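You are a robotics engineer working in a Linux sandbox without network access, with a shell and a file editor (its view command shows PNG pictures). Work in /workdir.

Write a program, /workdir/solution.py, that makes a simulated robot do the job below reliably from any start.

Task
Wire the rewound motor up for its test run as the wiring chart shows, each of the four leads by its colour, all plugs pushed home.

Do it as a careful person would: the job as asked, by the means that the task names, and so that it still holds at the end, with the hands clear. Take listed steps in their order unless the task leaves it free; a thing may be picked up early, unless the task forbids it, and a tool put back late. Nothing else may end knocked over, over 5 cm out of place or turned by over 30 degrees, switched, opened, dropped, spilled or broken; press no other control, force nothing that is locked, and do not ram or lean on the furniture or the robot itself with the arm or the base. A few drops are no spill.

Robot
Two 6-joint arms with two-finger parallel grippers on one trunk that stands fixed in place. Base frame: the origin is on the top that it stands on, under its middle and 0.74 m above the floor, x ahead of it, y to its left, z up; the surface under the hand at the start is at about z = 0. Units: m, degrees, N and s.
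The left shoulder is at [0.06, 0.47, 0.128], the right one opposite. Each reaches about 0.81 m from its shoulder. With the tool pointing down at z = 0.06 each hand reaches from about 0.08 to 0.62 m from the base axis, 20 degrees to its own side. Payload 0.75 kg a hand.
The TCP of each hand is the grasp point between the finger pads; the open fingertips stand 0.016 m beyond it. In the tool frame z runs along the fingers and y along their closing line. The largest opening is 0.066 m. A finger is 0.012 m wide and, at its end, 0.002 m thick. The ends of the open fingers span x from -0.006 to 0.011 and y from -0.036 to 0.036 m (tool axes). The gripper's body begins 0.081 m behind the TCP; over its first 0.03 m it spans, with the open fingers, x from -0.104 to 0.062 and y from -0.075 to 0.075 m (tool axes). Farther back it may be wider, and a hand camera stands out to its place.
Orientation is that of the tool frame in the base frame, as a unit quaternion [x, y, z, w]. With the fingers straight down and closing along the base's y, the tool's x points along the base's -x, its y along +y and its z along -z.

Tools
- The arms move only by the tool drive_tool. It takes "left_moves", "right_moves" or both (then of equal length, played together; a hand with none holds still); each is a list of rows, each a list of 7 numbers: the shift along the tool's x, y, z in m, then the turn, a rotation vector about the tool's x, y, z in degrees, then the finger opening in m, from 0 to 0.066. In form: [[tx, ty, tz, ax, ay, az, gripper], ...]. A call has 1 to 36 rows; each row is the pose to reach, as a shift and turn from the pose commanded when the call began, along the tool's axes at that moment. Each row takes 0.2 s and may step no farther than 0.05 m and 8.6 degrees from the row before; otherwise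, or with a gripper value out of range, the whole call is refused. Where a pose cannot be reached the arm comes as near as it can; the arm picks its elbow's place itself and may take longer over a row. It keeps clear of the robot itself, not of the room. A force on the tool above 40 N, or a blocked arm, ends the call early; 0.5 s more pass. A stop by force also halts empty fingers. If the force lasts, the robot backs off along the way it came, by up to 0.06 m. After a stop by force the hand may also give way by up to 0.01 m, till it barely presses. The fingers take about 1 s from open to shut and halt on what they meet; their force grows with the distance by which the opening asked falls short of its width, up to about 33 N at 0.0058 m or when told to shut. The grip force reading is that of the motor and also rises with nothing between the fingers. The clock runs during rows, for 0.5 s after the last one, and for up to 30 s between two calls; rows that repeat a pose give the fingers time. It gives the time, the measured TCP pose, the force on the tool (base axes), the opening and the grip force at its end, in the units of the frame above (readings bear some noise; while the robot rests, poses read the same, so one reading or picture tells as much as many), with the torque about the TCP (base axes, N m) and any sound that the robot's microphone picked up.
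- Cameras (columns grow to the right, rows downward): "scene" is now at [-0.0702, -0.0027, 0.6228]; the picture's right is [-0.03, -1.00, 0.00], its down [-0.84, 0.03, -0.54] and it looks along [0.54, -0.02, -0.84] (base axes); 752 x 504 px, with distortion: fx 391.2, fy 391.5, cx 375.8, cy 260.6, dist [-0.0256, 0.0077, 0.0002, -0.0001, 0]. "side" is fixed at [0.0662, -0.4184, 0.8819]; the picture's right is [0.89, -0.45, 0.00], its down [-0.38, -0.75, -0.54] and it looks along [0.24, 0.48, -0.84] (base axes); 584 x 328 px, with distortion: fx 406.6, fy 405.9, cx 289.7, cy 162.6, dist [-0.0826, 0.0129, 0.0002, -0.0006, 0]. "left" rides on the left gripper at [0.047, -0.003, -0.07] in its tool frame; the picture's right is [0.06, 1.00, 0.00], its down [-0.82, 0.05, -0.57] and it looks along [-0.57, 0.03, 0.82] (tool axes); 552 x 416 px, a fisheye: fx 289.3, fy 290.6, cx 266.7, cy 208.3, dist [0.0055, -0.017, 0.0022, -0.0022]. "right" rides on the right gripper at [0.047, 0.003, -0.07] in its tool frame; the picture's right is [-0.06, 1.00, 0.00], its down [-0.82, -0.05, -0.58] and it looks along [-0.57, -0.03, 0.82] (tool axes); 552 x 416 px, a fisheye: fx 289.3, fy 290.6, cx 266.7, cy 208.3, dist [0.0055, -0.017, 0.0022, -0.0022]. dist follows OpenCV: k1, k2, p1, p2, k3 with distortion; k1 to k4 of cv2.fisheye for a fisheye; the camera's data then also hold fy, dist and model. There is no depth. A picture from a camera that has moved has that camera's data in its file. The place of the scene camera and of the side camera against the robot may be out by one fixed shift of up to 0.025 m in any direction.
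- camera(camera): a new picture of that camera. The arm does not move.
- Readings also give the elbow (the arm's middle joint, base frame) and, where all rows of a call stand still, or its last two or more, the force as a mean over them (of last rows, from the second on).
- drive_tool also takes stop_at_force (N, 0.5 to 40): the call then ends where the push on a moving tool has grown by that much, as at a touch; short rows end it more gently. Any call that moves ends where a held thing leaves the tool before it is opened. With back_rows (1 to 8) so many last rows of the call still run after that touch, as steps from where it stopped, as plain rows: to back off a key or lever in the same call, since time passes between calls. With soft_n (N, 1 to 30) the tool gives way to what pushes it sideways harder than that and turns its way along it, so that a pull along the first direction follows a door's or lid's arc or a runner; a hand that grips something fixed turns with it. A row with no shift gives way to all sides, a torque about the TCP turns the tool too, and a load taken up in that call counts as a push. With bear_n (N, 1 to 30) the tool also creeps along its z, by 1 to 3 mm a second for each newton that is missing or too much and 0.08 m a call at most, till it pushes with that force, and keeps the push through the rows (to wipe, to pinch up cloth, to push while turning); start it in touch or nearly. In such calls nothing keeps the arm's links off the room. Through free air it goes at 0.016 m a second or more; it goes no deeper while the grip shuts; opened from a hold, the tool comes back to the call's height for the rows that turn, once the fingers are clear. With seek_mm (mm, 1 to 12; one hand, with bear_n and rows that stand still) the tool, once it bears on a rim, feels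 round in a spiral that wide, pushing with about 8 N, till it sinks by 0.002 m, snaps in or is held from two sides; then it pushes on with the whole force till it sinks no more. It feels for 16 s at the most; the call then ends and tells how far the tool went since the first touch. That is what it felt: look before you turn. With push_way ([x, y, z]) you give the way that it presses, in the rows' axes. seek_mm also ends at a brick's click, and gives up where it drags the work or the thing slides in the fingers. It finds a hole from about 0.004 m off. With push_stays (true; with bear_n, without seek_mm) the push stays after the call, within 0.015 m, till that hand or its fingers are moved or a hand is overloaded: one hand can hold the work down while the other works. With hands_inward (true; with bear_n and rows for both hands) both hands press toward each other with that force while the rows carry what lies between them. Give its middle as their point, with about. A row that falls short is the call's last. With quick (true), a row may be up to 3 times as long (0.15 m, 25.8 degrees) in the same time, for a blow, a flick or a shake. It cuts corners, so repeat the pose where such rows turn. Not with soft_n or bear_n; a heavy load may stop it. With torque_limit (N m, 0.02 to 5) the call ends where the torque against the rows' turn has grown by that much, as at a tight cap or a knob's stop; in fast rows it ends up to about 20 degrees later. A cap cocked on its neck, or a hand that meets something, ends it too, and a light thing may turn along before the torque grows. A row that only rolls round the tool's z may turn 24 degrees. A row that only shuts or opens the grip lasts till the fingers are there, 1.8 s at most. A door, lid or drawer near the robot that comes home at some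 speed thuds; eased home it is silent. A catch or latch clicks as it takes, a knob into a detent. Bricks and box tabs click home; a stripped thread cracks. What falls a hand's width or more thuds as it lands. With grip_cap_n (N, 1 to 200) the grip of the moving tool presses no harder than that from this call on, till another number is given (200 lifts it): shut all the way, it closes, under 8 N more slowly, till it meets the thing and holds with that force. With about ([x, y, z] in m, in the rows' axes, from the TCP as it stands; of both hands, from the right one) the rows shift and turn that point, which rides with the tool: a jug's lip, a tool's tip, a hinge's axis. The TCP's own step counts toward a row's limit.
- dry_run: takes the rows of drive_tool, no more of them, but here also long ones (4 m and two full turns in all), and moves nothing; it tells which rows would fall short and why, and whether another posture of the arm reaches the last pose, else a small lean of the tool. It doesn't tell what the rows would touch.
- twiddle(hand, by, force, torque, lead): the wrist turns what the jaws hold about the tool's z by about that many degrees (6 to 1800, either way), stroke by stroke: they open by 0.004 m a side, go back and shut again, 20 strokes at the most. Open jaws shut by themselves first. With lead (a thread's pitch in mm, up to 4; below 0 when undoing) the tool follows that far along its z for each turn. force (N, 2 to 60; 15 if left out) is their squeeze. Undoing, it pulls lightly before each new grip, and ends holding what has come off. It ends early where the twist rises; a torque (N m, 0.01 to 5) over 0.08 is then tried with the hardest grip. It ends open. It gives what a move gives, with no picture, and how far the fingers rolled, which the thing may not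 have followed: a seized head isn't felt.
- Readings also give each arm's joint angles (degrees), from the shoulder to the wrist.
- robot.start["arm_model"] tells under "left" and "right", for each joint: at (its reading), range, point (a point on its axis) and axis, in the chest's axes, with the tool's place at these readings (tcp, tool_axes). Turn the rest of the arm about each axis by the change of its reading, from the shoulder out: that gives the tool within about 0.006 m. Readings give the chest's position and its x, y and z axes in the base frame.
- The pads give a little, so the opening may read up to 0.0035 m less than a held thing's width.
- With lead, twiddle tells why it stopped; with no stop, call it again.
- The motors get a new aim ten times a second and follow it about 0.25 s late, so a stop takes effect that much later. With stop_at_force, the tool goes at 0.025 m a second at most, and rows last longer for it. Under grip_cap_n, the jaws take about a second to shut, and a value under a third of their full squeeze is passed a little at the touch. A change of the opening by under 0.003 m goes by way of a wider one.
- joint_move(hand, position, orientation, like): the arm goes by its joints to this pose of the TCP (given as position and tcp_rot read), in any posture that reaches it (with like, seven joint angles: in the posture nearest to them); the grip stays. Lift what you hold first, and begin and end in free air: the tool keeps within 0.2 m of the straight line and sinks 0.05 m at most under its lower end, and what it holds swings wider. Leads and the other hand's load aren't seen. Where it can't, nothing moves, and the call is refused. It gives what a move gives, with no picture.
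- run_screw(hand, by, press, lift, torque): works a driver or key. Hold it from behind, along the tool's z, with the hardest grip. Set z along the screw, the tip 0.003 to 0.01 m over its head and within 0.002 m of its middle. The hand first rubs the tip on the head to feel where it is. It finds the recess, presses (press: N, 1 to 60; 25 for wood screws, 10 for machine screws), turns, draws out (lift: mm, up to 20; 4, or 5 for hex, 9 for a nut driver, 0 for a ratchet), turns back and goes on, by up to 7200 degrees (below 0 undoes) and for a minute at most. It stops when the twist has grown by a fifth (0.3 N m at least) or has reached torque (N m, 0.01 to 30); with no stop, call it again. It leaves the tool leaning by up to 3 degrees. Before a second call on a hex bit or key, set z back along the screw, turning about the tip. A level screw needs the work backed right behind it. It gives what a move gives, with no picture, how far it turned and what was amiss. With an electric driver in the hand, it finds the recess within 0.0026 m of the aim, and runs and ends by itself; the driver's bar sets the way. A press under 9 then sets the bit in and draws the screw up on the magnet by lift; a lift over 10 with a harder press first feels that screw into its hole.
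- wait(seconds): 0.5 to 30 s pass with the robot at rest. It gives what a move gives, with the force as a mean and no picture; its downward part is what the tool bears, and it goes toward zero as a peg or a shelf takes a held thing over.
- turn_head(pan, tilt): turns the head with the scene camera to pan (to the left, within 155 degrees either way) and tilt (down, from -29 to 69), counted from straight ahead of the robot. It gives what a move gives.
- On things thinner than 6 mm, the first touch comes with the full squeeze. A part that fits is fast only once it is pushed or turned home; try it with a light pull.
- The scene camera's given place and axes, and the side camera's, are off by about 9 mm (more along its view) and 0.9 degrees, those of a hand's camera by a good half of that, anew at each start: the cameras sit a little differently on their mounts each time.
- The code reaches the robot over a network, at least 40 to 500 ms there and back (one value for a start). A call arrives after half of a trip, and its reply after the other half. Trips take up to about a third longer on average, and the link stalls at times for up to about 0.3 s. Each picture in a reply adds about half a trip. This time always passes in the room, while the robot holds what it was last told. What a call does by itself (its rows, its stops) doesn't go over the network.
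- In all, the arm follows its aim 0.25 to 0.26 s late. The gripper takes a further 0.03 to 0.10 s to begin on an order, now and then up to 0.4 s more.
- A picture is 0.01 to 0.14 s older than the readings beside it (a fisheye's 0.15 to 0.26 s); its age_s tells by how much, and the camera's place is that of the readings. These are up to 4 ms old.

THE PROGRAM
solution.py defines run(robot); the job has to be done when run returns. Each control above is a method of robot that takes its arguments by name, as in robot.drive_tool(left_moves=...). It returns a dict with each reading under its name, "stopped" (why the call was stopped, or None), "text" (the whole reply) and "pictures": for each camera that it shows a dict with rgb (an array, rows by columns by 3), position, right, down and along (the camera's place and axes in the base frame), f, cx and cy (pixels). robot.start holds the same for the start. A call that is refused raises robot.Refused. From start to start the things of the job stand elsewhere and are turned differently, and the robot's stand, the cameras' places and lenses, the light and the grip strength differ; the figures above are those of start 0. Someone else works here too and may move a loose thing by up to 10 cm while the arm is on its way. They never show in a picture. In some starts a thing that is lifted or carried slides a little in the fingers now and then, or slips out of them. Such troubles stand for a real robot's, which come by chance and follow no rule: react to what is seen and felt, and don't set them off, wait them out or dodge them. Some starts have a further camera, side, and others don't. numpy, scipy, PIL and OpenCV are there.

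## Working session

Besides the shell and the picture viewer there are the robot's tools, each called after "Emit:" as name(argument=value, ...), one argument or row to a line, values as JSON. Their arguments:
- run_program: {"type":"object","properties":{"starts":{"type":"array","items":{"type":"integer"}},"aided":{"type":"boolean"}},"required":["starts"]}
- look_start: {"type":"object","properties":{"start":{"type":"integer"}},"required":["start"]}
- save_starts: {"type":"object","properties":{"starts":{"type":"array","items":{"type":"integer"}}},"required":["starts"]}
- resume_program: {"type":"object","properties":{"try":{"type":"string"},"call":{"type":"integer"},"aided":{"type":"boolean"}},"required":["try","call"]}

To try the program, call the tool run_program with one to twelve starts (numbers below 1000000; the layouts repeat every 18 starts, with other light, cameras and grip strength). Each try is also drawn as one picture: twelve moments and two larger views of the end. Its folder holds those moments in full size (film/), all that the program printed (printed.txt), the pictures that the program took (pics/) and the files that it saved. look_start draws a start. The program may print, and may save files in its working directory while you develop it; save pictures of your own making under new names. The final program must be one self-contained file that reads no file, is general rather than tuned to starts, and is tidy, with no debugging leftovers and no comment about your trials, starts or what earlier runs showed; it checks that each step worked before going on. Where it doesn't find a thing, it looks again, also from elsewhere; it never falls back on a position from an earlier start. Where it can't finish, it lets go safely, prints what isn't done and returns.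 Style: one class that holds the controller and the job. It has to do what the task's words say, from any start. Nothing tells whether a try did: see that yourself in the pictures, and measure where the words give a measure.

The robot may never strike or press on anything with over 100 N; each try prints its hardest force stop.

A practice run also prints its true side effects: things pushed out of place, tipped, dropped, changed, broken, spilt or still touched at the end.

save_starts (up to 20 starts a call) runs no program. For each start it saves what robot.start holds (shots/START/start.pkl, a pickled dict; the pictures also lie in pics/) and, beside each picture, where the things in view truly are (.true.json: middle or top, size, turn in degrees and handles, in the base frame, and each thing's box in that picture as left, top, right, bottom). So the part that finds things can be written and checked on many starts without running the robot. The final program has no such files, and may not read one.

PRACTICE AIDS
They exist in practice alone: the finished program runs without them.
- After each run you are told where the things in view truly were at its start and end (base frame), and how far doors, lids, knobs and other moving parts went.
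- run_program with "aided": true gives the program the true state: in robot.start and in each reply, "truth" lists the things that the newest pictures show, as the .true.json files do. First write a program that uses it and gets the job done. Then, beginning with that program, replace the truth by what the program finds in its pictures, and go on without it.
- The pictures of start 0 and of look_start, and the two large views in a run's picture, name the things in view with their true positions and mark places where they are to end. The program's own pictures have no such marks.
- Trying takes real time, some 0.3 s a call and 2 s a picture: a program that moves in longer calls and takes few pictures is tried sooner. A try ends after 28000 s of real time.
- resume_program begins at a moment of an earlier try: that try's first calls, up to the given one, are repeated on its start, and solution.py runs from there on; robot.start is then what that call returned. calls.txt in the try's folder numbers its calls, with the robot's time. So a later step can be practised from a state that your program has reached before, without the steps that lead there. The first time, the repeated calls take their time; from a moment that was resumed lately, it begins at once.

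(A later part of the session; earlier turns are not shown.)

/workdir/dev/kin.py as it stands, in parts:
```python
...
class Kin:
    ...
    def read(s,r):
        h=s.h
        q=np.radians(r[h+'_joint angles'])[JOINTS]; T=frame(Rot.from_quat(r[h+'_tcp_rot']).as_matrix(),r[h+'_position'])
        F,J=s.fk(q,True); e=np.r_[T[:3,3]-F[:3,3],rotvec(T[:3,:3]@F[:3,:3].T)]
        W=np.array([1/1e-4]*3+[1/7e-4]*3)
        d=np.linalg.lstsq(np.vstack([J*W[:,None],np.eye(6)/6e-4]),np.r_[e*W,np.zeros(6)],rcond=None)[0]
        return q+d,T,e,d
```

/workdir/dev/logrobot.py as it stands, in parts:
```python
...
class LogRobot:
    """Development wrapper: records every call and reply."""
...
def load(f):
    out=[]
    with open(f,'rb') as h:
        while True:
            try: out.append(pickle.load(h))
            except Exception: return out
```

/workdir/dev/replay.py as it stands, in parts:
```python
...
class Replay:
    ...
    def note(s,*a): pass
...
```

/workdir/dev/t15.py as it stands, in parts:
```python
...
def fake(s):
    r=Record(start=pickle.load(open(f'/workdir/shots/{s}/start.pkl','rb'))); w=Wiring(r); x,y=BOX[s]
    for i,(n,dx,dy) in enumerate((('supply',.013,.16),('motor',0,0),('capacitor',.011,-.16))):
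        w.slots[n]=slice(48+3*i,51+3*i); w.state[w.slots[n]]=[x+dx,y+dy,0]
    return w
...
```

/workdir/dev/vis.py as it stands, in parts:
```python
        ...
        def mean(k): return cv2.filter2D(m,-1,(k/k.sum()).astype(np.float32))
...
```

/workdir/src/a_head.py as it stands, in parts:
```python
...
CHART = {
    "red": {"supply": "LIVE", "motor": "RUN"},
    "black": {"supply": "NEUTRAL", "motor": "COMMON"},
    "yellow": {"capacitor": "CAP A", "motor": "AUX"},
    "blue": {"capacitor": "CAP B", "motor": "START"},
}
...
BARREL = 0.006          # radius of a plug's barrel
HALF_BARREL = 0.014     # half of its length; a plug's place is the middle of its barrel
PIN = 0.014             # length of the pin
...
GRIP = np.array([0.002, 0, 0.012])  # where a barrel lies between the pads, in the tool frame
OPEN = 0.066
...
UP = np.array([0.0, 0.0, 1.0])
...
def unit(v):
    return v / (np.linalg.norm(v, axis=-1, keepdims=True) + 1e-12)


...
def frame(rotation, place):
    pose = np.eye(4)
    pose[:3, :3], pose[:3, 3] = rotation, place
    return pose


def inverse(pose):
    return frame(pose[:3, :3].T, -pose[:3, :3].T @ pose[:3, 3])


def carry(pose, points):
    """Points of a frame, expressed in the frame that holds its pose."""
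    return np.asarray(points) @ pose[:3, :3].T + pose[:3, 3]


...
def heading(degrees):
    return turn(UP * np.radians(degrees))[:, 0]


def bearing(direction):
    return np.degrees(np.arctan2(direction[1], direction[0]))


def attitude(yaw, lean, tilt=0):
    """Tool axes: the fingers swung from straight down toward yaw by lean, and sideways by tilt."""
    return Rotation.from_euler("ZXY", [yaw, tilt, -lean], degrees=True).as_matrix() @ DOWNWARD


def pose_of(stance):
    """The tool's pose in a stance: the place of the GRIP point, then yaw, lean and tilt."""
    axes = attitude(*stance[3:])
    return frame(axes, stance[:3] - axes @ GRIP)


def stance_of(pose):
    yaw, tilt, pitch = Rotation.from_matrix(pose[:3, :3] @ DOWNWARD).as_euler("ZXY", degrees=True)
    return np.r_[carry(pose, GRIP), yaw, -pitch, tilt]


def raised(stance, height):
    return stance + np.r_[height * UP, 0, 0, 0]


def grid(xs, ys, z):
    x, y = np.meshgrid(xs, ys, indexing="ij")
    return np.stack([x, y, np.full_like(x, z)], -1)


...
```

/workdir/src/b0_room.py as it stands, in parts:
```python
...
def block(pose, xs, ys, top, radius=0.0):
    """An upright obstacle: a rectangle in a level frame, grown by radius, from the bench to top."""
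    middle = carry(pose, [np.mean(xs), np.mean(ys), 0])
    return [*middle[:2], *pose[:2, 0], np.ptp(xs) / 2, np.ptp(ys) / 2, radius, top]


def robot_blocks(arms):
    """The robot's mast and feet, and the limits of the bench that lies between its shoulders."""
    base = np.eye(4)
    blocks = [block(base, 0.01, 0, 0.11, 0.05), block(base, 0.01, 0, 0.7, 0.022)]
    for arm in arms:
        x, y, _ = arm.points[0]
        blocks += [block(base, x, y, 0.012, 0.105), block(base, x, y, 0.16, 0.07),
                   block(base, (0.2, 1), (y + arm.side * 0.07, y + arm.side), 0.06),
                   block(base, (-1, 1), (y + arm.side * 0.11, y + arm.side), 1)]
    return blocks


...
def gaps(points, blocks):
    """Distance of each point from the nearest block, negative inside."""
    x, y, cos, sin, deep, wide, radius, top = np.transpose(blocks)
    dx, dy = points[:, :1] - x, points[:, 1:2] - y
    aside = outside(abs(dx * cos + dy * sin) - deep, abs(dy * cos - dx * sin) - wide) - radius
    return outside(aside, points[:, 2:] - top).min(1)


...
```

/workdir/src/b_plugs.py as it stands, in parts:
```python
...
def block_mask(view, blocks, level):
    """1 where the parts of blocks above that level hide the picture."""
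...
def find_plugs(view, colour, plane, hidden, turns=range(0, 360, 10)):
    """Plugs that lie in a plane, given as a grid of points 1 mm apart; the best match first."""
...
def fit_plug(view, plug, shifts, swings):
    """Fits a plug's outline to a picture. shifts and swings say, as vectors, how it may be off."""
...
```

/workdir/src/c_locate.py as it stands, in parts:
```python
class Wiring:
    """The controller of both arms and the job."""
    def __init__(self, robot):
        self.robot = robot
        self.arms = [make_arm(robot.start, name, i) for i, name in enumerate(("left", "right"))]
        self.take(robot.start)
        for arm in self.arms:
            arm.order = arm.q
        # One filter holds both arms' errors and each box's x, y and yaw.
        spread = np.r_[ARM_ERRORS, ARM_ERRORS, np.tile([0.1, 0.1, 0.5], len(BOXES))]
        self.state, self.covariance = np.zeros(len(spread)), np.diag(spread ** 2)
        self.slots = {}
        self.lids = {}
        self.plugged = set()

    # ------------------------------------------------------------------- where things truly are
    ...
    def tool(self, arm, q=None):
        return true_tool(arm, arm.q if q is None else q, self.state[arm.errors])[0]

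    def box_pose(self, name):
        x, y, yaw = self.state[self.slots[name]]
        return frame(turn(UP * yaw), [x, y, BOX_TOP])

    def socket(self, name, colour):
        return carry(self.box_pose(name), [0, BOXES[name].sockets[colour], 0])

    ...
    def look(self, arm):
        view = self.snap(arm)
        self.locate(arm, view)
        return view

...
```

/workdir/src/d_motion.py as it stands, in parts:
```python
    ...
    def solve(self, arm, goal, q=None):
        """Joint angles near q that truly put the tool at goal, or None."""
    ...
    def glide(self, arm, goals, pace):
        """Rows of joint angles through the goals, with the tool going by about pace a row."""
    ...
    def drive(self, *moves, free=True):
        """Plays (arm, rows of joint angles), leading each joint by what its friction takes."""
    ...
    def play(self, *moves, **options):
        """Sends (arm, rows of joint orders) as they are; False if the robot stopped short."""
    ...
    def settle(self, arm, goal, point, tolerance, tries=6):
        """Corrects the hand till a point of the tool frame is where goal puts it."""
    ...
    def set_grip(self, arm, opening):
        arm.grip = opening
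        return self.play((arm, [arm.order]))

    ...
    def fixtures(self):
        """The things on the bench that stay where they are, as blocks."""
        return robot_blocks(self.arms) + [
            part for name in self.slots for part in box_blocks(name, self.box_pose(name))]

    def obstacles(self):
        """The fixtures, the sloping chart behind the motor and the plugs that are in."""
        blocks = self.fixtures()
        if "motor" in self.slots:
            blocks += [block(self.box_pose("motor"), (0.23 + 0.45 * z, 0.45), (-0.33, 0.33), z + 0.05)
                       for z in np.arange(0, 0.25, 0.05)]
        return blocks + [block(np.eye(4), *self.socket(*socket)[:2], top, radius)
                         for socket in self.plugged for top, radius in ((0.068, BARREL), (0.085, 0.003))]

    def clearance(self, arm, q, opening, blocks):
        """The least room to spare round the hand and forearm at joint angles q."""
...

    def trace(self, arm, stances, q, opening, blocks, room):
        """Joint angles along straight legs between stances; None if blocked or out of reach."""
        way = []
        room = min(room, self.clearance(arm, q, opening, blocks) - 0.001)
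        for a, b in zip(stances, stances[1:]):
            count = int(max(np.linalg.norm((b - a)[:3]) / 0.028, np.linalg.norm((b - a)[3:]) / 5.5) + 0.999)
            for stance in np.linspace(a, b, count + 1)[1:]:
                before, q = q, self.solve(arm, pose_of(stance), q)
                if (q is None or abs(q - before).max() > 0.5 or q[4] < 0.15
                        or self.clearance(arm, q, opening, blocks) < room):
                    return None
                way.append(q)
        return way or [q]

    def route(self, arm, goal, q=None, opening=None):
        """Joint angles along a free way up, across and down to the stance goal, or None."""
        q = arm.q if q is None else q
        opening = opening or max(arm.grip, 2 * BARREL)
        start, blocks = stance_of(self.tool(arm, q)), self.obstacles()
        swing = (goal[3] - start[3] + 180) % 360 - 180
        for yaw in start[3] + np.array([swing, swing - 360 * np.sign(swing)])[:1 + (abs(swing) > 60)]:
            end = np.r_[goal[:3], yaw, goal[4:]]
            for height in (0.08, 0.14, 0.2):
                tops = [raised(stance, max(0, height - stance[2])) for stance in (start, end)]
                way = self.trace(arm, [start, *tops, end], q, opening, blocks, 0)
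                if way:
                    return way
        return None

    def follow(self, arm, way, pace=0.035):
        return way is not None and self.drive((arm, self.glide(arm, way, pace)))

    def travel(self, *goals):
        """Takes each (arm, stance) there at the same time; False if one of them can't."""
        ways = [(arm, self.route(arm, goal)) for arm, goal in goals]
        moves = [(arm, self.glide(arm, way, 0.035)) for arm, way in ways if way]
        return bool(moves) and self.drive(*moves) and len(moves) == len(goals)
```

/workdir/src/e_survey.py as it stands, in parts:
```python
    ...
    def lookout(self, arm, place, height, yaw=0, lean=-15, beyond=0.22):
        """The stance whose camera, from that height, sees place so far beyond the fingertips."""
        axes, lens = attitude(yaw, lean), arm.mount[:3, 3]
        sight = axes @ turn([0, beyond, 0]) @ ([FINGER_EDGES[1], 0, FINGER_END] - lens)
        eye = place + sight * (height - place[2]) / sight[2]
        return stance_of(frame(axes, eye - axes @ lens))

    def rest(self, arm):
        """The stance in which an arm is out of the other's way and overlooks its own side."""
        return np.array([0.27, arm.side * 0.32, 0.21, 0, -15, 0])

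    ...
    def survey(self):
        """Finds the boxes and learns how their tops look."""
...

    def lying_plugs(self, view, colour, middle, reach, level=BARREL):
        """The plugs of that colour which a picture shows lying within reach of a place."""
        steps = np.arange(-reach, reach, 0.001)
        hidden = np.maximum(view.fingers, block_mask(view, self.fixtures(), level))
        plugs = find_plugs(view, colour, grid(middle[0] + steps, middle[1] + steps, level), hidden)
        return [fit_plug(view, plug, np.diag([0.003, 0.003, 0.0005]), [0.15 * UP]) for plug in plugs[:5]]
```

```bash
cd /workdir && python3 - <<'E'
s=open('/workdir/src/d_motion.py').read()
a=s.index('    def route('); b=s.index('    def follow(')
s=s[:a]+'''    def route(self, arm, goal, q=None, opening=None):
        """Joint angles along a free way up, across and down to the stance goal, or None."""
        q = arm.q if q is None else q
        opening = opening or max(arm.grip, 2 * BARREL)
        start, blocks = stance_of(self.tool(arm, q)), self.obstacles()
        swing = (goal[3] - start[3] + 180) % 360 - 180
        near = np.linalg.norm((goal - start)[:2]) < 0.02 and abs(swing) < 15
        ways = []
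        for yaw in start[3] + np.array([swing, swing - 360 * np.sign(swing)])[:1 + (abs(swing) > 60)]:
            end = np.r_[goal[:3], yaw, goal[4:]]
            for height in (0.0 if near else 0.09, 0.14, 0.2):
                a, b = (raised(stance, max(0, height - stance[2])) for stance in (start, end))
                back, front = sorted((a, b), key=lambda stance: -stance[0])
                dx, dy = abs(b - a)[:2] + 1e-6
                corner = np.r_[front[0], back[1], (back + (front - back) * dx / (dx + dy))[2:]]
                ways += [[start, a, *via, b, end] for via in (
                    [], [corner], [np.r_[b[:3], a[3:]]], [np.r_[a[:3], b[3:]]])]
        if self.plugged:
            cables = [block(np.eye(4), *self.socket(*socket)[:2], 0.17, 0.035) for socket in self.plugged]
            ways.sort(key=lambda way: gaps(np.linspace(way[:-1], way[1:], 20).reshape(-1, 6)[:, :3], cables).min() < 0)
        return next(filter(None, (self.trace(arm, way, q, opening, blocks) for way in ways)), None)

    def slide(self, arm, *stances, pace=0.01, free=True):
        """Takes the hand a short way in straight lines."""
        way = [self.solve(arm, pose_of(stance)) for stance in stances]
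        return (all(q is not None for q in way)
                and self.drive((arm, self.glide(arm, way, pace)), free=free))

'''+s[s.index('    def travel('):]
s=s.replace('def trace(self, arm, stances, q, opening, blocks, room):','def trace(self, arm, stances, q, opening, blocks):').replace('room = min(room, self.clearance','room = min(0, self.clearance')
s=s.replace('''                       for z in np.arange(0, 0.25, 0.05)]
''','''                       for z in np.arange(0, 0.25, 0.05)]
            blocks += [block(self.box_pose("motor"), (-0.08, 1), (0.49 * side, side), 0.06) for side in (1, -1)]
''')
open('/workdir/src/d_motion.py','w').write(s)
s=open('/workdir/src/b0_room.py').read()
s=s.replace('''                   block(base, (0.2, 1), (y + arm.side * 0.07, y + arm.side), 0.06),
''','')
open('/workdir/src/b0_room.py','w').write(s)
s=open('/workdir/src/e_survey.py').read()
s=s[:s.index('    def lying_plugs')]
open('/workdir/src/e_survey.py','w').write(s)
s=open('/workdir/src/c_locate.py').read()
s=s.replace('''        self.plugged = set()
''','''        self.plugged = set()        # the sockets, as (box, colour), with a plug in them ...
        self.home = set()           # ... and those where it has snapped home
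        self.last_seen = {colour: [] for colour in CHART}
''')
open('/workdir/src/c_locate.py','w').write(s)
E
cat > src/f_job.py <<'E'
    # --------------------------------------------------------------------------- finding plugs

    def lying_plugs(self, view, colour, middle, reach, level=BARREL):
        """The plugs of that colour which a picture shows lying within reach of a place."""
        steps = np.arange(-reach, reach, 0.001)
        hidden = np.maximum(view.fingers, block_mask(view, self.fixtures(), level))
        plugs = find_plugs(view, colour, grid(middle[0] + steps, middle[1] + steps, level), hidden)
        plugs = [fit_plug(view, plug, np.diag([0.003, 0.003, 0.0007]), [0.15 * UP, 0.03 * np.cross(UP, plug.axis)])
                 for plug in plugs[:4] if plug.score > 0.45]
        return [plug for plug in plugs if plug.score + plug.agree.mean() > 1.38]

    def search(self, arm, colour):
        """Yields the loose plugs of a lead, looking from one place after another."""
        places = [plug.place for plug in self.last_seen[colour][:1]]
        places += [np.array([x, arm.side * y, 0]) for x, y in (
            (0.18, 0.29), (0.3, 0.34), (0.15, 0.15), (0.42, 0.33), (0.2, 0.41), (0.13, 0.03))]
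        for place in places:
            arm.grip = OPEN
            if any(self.travel((arm, self.lookout(arm, place, 0.29, 0, lean, 0.12))) for lean in (-20, -8)):
                view = self.look(arm)
                for lead in CHART:
                    plugs = self.lying_plugs(view, lead, view.pose[:3, 3] + [0.06, 0, 0], 0.25)
                    self.last_seen[lead] = plugs or self.last_seen[lead]
                    if lead == colour:
                        wanted = plugs
                yield wanted

    def held_plug(self, arm, view, plug):
        """Where a picture shows the plug in the fingers, in the tool frame; else None."""
        view = Record(**{**vars(view), "pose": arm.mount})
        sideways = np.array([0.0, 1, 0])
        normal = np.cross(plug.axis, sideways)
        plane = carry(frame(np.c_[plug.axis, sideways, normal], plug.place),
                      grid(np.arange(-0.05, 0.05, 0.001), np.arange(-0.03, 0.03, 0.001), 0))
        guesses = [plug] + find_plugs(view, plug.colour, plane, view.fingers, [0])[:1]
        fits = [fit_plug(view, guess, [0.004 * plug.axis, 0.0005 * sideways, 0.001 * normal],
                         [0.05 * sideways, 0.02 * normal]) for guess in guesses]
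        best = max(fits, key=lambda fit: fit.agree[-11:].sum())
        self.robot.note("held", arm.name, view.q, self.tool(arm), plug, fits)
        best.axis = unit(best.axis * [1, 0, 1])
        return best if best.agree[-11:].sum() >= 6 else None

    def standing_plug(self, view, socket):
        """How far short of home a picture shows the plug in a socket; None if it shows none."""
        seat = self.socket(*socket) + HALF_BARREL * UP
        fits = [fit_plug(view, Record(colour=socket[1], place=seat + short * UP, axis=-UP, score=1),
                         np.diag([0.0007, 0.0007, 0.003]), np.eye(3)[:2] * 0.05)
                for short in (0, 0.003, 0.006, 0.009)]
        best = max(fits, key=lambda fit: fit.agree[:-1].mean() + fit.agree[-11:-1].mean())
        self.robot.note("standing", socket, [((f.place - seat) * 1e3, f.agree[:-1].mean(), f.agree[-11:-1].mean()) for f in fits], len(view.marks))
        return best.place[2] - seat[2] if best.agree[:-1].mean() > 0.55 else None

    # ----------------------------------------------------------------------- picking a plug up

    def room_in(self, arm, stance, opening):
        """The clearance of an arm in a stance, reached from its resting posture."""
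        q = self.solve(arm, pose_of(self.rest(arm)), arm.zero)
        for part in np.linspace(self.rest(arm), stance, 5)[1:]:
            q = self.solve(arm, pose_of(part), q)
            if q is None:
                return -1
        return self.clearance(arm, q, opening, self.obstacles())

    def plan_grasp(self, arm, plug, socket):
        """The best way to take a plug such that it can be put into that socket, or None."""
        yaw = (bearing(-plug.axis) + arm.side * 45 + 180) % 360 - 180 - arm.side * 45
        dip = np.degrees(np.arcsin(-plug.axis[2]))
        options = [(abs(lean - 33) + 1.5 * abs(tilt) + 6 * (opening < 0.024), lean, tilt, opening)
                   for lean in (35, 30, 25, 20, 15) for tilt in (0, 10, -10, 20, -20, 28, -28)
                   for opening in (0.026, 0.019)]
        for cost, lean, tilt, opening in sorted(options):
            stance = np.r_[plug.place - 0.002 * plug.axis, yaw, -lean, tilt]
            room = self.room_in(arm, self.clear_of_bench(stance, opening), opening)
            if room > 0.001 and self.plan_seat(arm, in_grip(plug.colour, lean + dip), socket) is not None:
                return Record(plug=plug, stance=stance, opening=opening, cost=cost - 100 * min(room, 0.02))
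        return None

    def clear_of_bench(self, stance, opening):
        """A grasp's stance, raised by what the lower fingertip of a tilted hand needs."""
        return raised(stance, max(0, opening / 2 * abs(np.sin(np.radians(stance[5]))) - 0.0007))

    def pick(self, arm, grasp, socket):
        """Closes in on a plug, looking on the way, and lifts it; gives how it lies in the hand."""
        colour = grasp.plug.colour
        for height, opening, reach in ((0.06, 0.045, 0.075), (0.02, None, 0.055)):
            arm.grip = opening or grasp.opening
            if not self.travel((arm, raised(grasp.stance, height))):
                return None
            place = grasp.plug.place
            plugs = self.lying_plugs(self.look(arm), colour, place, reach)
            self.robot.note("lying", height, grasp, plugs)
            plugs.sort(key=lambda plug: np.linalg.norm(plug.place - place))
            grasp = plugs and self.plan_grasp(arm, plugs[0], socket)
            if not grasp:
                return None
        arm.grip = grasp.opening
        if not self.travel((arm, raised(grasp.stance, 0.015))):
            return None
        self.settle(arm, pose_of(raised(grasp.stance, 0.014)), GRIP, [0.0015, 0.0015, 0.004], 3)
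        self.slide(arm, raised(self.clear_of_bench(grasp.stance, arm.grip), 0.002), pace=0.005)
        self.set_grip(arm, 0.016)
        for _ in range(3):
            self.slide(arm, self.clear_of_bench(grasp.stance, arm.grip), free=False)
            self.robot.note("down", stance_of(self.tool(arm)) - grasp.stance, self.reply[arm.name + "_force"])
            if stance_of(self.tool(arm))[2] < self.clear_of_bench(grasp.stance, arm.grip)[2] + 0.001:
                break
        self.set_grip(arm, 0) or self.set_grip(arm, 0)
        if not self.holding(arm):
            self.set_grip(arm, grasp.opening)
            return None
        to_tool = inverse(self.tool(arm))
        held = Record(colour=colour, score=1, place=carry(to_tool, grasp.plug.place) * [1, 0, 1],
                      axis=unit(to_tool[:3, :3] @ grasp.plug.axis * [1, 0, 1]))
        self.slide(arm, raised(grasp.stance, 0.035))
        return self.held_plug(arm, self.look(arm), held) or held

    def holding(self, arm):
        return 0.008 < self.opening(arm) < 0.0128

    # ------------------------------------------------------------------------ putting a plug in

    def seat_stance(self, held, socket, yaw):
        """The stance in which a held plug is upright and home in a socket."""
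        lean = np.degrees(np.arctan2(held.axis[0], held.axis[2]))
        nose = held.place + HALF_BARREL * held.axis
        return np.r_[self.socket(*socket) + attitude(yaw, lean) @ (GRIP - nose), yaw, lean, 0]

    def plan_seat(self, arm, held, socket):
        """The yaw that leaves the hand most room at a socket, or None if there is none."""
        best, most = None, 0
        for swing in (-8, 0, -16, -24, 10, -32, -40, 20):
            yaw = bearing(self.box_pose(socket[0])[:3, 0]) + arm.side * swing
            seat = self.seat_stance(held, socket, yaw)
            room = min(self.room_in(arm, stance, 0.019) for stance in (seat, backed(seat, 0.04, 0.05)))
            if room > most:
                best, most = yaw, room
            if most > 0.003:
                break
        return best

    def push(self, arm, force, seek):
        """Presses the held plug down, feeling for the hole; True if it was heard to snap home."""
        way = self.tool(arm)[:3, :3].T @ -UP
        self.play((arm, [arm.order] * 6), bear_n=force, seek_mm=seek, push_way=way.tolist())
        self.robot.note("push", self.reply["text"], self.tool(arm))
        return "snap" in str(self.reply.get("heard"))

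    def plug_in(self, arm, held, socket):
        """Carries a held plug to its socket and pushes it home."""
        yaw = self.plan_seat(arm, held, socket)
        if yaw is None or not self.travel((arm, backed(self.seat_stance(held, socket, yaw), 0.04, 0.05))):
            return False
        for height in (PIN + 0.012, PIN + 0.004):
            if not self.holding(arm):
                return False
            held = self.held_plug(arm, self.look(arm), held) or held
            self.slide(arm, raised(self.seat_stance(held, socket, yaw), height))
        tip = held.place + (HALF_BARREL + PIN) * held.axis
        self.settle(arm, pose_of(raised(self.seat_stance(held, socket, yaw), PIN + 0.003)), tip,
                    [0.0008, 0.0008, 0.002], 4)
        self.robot.note("aim", socket, carry(self.tool(arm), tip) - self.socket(*socket), self.tool(arm), held, self.socket(*socket))
        if self.push(arm, 20, 4):
            self.home.add(socket)
        self.robot.note("pushed", socket, carry(self.tool(arm), tip) - self.socket(*socket))
        self.plugged.add(socket)
        self.set_grip(arm, 0.02)
        self.slide(arm, backed(stance_of(self.tool(arm)), 0.04, 0.02))
        self.standing_plug(self.look(arm), socket)
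        return True

    # ---------------------------------------------------------------------------------- the job

    def wire(self, arm, socket):
        colour = socket[1]
        for plugs in self.search(arm, colour):
            grasps = sorted(filter(None, (self.plan_grasp(arm, plug, socket) for plug in plugs)), key=lambda grasp: grasp.cost)
            self.robot.note("grasps", socket, plugs, grasps)
            if grasps:
                self.last_seen[colour] = [plug for plug in plugs if plug is not grasps[0].plug]
                held = self.pick(arm, grasps[0], socket)
                return bool(held) and self.plug_in(arm, held, socket)
        return False

    def work(self):
        if not self.survey():
            return
        for colour, ends in CHART.items():
            arm, other = self.arms if "supply" in ends else self.arms[::-1]
            self.travel((other, self.rest(other)))
            for box in ends:
                for _ in range(3):
                    if self.wire(arm, (box, colour)):
                        break
        self.travel((arm, self.rest(arm)))
E
cat >> src/b_plugs.py <<'E'

def in_grip(colour, lean):
    """A plug as it lies in the tool frame after a grasp with that lean."""
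    axis = attitude(0, -lean).T @ [-1, 0, 0]
    return Record(colour=colour, place=GRIP + 0.002 * axis, axis=axis, score=1)


E
python3 - <<'E'
s=open('/workdir/src/a_head.py').read()
s=s.replace('''def grid(xs''','''def backed(stance, distance, height):
    """A stance drawn back against its yaw and raised."""
    return stance + np.r_[height * UP - distance * heading(stance[3]), 0, 0, 0]


def grid(xs''')
open('/workdir/src/a_head.py','w').write(s)
E
cat > dev/main.py <<'E'


def run(robot):
    import sys; sys.path.insert(0,'/workdir/dev')
    from logrobot import LogRobot
    robot=LogRobot(robot); w=Wiring(robot); w.work(); print('home',len(w.home),'missing',[(b,c) for c in CHART for b in CHART[c] if (b,c) not in w.home])
E
sh dev/build.sh src/f_job.py dev/main.py
cat > dev/t18.py <<'E'
from t15 import *
import glob,json
for s in range(18):
    w=fake(s); T={}; t0=time.time()
    for f in glob.glob(f'shots/{s}/**/*.true.json',recursive=True):
        j=json.load(open(f)); j=j if isinstance(j,list) else j.get('things',j)
        for t in j: T[(t['name'],tuple(t['centre']))]=t
    out=[]
    for c,ends in CHART.items():
        a=w.arms[0 if 'supply' in ends else 1]; q0=w.solve(a,pose_of(w.rest(a)),a.zero)
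        for b,t in zip(ends,[t for t in T.values() if t['name']==c+' test plug']):
            a.q=q0; ax=heading(t['yaw']-90); p=Record(colour=c,place=np.array(t['centre'])-.002*ax,axis=ax); g=w.plan_grasp(a,p,(b,c))
            if not g: out.append(c[:3]+':NONE'); w.plugged.add((b,c)); continue
            r=w.route(a,raised(g.stance,.06),opening=.045); h=in_grip(c,-g.stance[4]); y=w.plan_seat(a,h,(b,c))
            r2=r and w.route(a,backed(w.seat_stance(h,(b,c),y),.04,.05),r[-1],.012)
            out.append(f"{c[:3]}:{-g.stance[4]:.0f},{g.stance[5]:.0f},{g.opening*1e3:.0f},y{y:.0f}"+('' if r2 else '!ROUTE2' if r else '!ROUTE1')); w.plugged.add((b,c))
    print(s,*out,round(time.time()-t0,1))
E
python3 dev/t18.py
```

```text
0 red:25,-10,26,y-8 red:NONE bla:35,0,26,y-8 bla:35,0,26,y-8 yel:35,0,26,y8 yel:35,0,26,y16 blu:25,0,26,y8 blu:15,-28,26,y16 2.1
1 red:35,0,26,y-8 red:30,-10,26,y-16 bla:30,0,26,y-8 bla:20,0,26,y-8 yel:35,0,26,y8 yel:35,0,26,y8 blu:35,0,26,y8 blu:35,0,26,y8 1.0
2 red:35,0,26,y-8 red:35,0,26,y-8 bla:15,0,26,y-8 bla:15,0,26,y-8 yel:35,0,26,y8 yel:35,0,26,y16 blu:25,0,26,y8 blu:20,-10,26,y16 1.3
3 red:15,0,19,y-8 red:15,-10,19,y-16 bla:35,0,26,y-8 bla:35,0,26,y-8 yel:25,0,26,y8 yel:25,0,26,y16 blu:25,0,26,y8 blu:25,0,26,y8 1.6
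4 red:35,0,26,y-8 red:30,-10,26,y-16 bla:35,0,26,y-8 bla:35,0,26,y-8 yel:35,0,26,y8 yel:35,0,26,y24 blu:25,0,26,y8 blu:25,-10,26,y24 1.6
5 red:35,0,26,y-8 red:30,0,26,y-8 bla:35,0,26,y-8 bla:35,0,26,y-8 yel:20,0,26,y8 yel:15,-10,26,y24 blu:15,0,26,y8 blu:15,0,26,y16 1.5
6 red:25,0,26,y-8 red:35,-20,26,y-8 bla:35,0,26,y-8 bla:35,0,26,y-8 yel:35,0,26,y8 yel:35,0,26,y16 blu:15,20,26,y8 blu:30,10,26,y8 1.8
7 red:25,0,26,y-8 red:25,0,26,y-8 bla:35,0,26,y-8 bla:20,-10,26,y-8 yel:35,0,26,y8 yel:25,0,26,y16 blu:15,10,26,y8 blu:20,0,26,y8 1.4
8 red:20,0,26,y-8 red:15,-10,26,y-32 bla:35,0,26,y-8 bla:35,-10,26,y-8 yel:35,0,26,y8 yel:35,0,26,y24 blu:25,10,26,y8 blu:35,0,26,y16 1.6
9 red:30,-10,26,y-8 red:15,-20,19,y-8 bla:35,0,26,y-8 bla:20,0,26,y-8 yel:35,0,26,y8 yel:20,0,26,y24 blu:20,0,26,y8 blu:20,0,26,y16 1.8
10 red:30,-10,26,y-8 red:15,-28,26,y-24 bla:35,0,26,y-8 bla:35,0,26,y-8 yel:35,0,26,y8 yel:30,0,26,y8 blu:15,0,26,y8 blu:25,0,26,y8 1.6
11 red:25,0,26,y-8 red:25,0,26,y-32 bla:35,0,26,y-8 bla:35,0,26,y-16 yel:15,-10,26,y8 yel:15,-20,26,y8 blu:35,0,26,y0 blu:35,0,26,y8 1.8
12 red:35,0,26,y-8 red:35,-10,26,y-8 bla:35,0,26,y-8 bla:35,0,26,y-8 yel:35,0,26,y8 yel:35,0,26,y16 blu:30,10,26,y8 blu:35,0,26,y8 1.1
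13 red:35,0,26,y-8 red:35,0,26,y-16 bla:35,0,26,y-8 bla:35,0,26,y-8 yel:35,0,26,y8 yel:35,0,26,y24 blu:30,20,26,y8 blu:35,10,26,y8 1.3
14 red:35,0,26,y-8 red:35,0,26,y-8 bla:25,0,26,y-8 bla:35,0,26,y-8 yel:35,0,26,y8 yel:35,0,26,y16 blu:30,-10,26,y8 blu:NONE 1.6
15 red:35,0,26,y-8 red:25,0,26,y-8 bla:35,0,26,y-8 bla:20,0,26,y-8 yel:30,0,26,y8 yel:20,0,26,y24 blu:30,0,26,y8 blu:35,0,26,y8 1.2
16 red:30,-10,26,y-8!ROUTE1 red:15,-10,26,y-24!ROUTE1 bla:35,0,26,y-8 bla:35,0,26,y-8 yel:30,0,26,y8 yel:30,0,26,y32 blu:35,0,26,y8 blu:35,0,26,y16 1.7
17 red:30,0,26,y-8 red:20,0,26,y-8 bla:35,0,26,y-8 bla:30,0,26,y-8 yel:35,0,26,y8 yel:35,0,26,y16 blu:15,0,26,y8 blu:30,0,26,y8 1.2
```

```bash
cd /workdir && ls . src dev runs && wc -l src/*.py && cat dev/build.sh dev/main.py dev/logrobot.py
```

```text
.:
dev
pics
runs
shots
solution.py
src
start0
v

dev:
__pycache__
build.sh
exp1.py
exp2.py
exp3.py
kin.py
logrobot.py
main.py
mont.py
replay.py
rig.py
t1.py
t10.py
t11.py
t12.py
t13.py
t14.py
t15.py
t16.py
t17.py
t18.py
t2.py
t3.py
t4.py
t5.py
t6.py
t7.py
t8.py
t9.py
vis.py

runs:
002_start16
003_start0
004_start12
004_start16
004_start5
005_start3
006_start17
006_start5
007_start5
008_start19
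008_start20
008_start21
008_start22
008_start25
008_start26
008_start29
008_start32

src:
a_head.py
b0_room.py
b_plugs.py
c_locate.py
d_motion.py
e_survey.py
f_job.py
  450 src/a_head.py
   54 src/b0_room.py
  148 src/b_plugs.py
  134 src/c_locate.py
  167 src/d_motion.py
   54 src/e_survey.py
  194 src/f_job.py
 1201 total
cd /workdir; cat src/a_head.py src/b0_room.py src/b_plugs.py src/c_locate.py src/d_motion.py src/e_survey.py "$@" > solution.py


def run(robot):
    import sys; sys.path.insert(0,'/workdir/dev')
    from logrobot import LogRobot
    robot=LogRobot(robot); w=Wiring(robot); w.work(); print('home',len(w.home),'missing',[(b,c) for c in CHART for b in CHART[c] if (b,c) not in w.home])
import pickle, time, numpy as np
class LogRobot:
    """Development wrapper: records every call and reply."""
    def __init__(s,robot):
        s.r=robot; s.start=robot.start; s.Refused=robot.Refused; s.n=0; s.f=open('log.pkl','wb'); pickle.dump(('start',{},robot.start),s.f); s.truth=robot.start.get('truth'); s.t=0
    def note(s,*a): pickle.dump(('note',s.n,a),s.f); s.f.flush()
    def __getattr__(s,name):
        def call(**k):
            r=getattr(s.r,name)(**k); s.n+=1; pickle.dump((name,k,r),s.f); s.f.flush()
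            if r.get('truth'): s.truth=r['truth']
            s.t=r.get('t',s.t)
            if r.get('stopped'): print(f'[{s.n}] STOPPED',r['stopped'])
            for a in r:
                if 'sound' in a or 'heard' in a: print(f'[{s.n}]',a,r[a])
            return r
        return call
def load(f):
    out=[]
    with open(f,'rb') as h:
        while True:
            try: out.append(pickle.load(h))
            except Exception: return out
```

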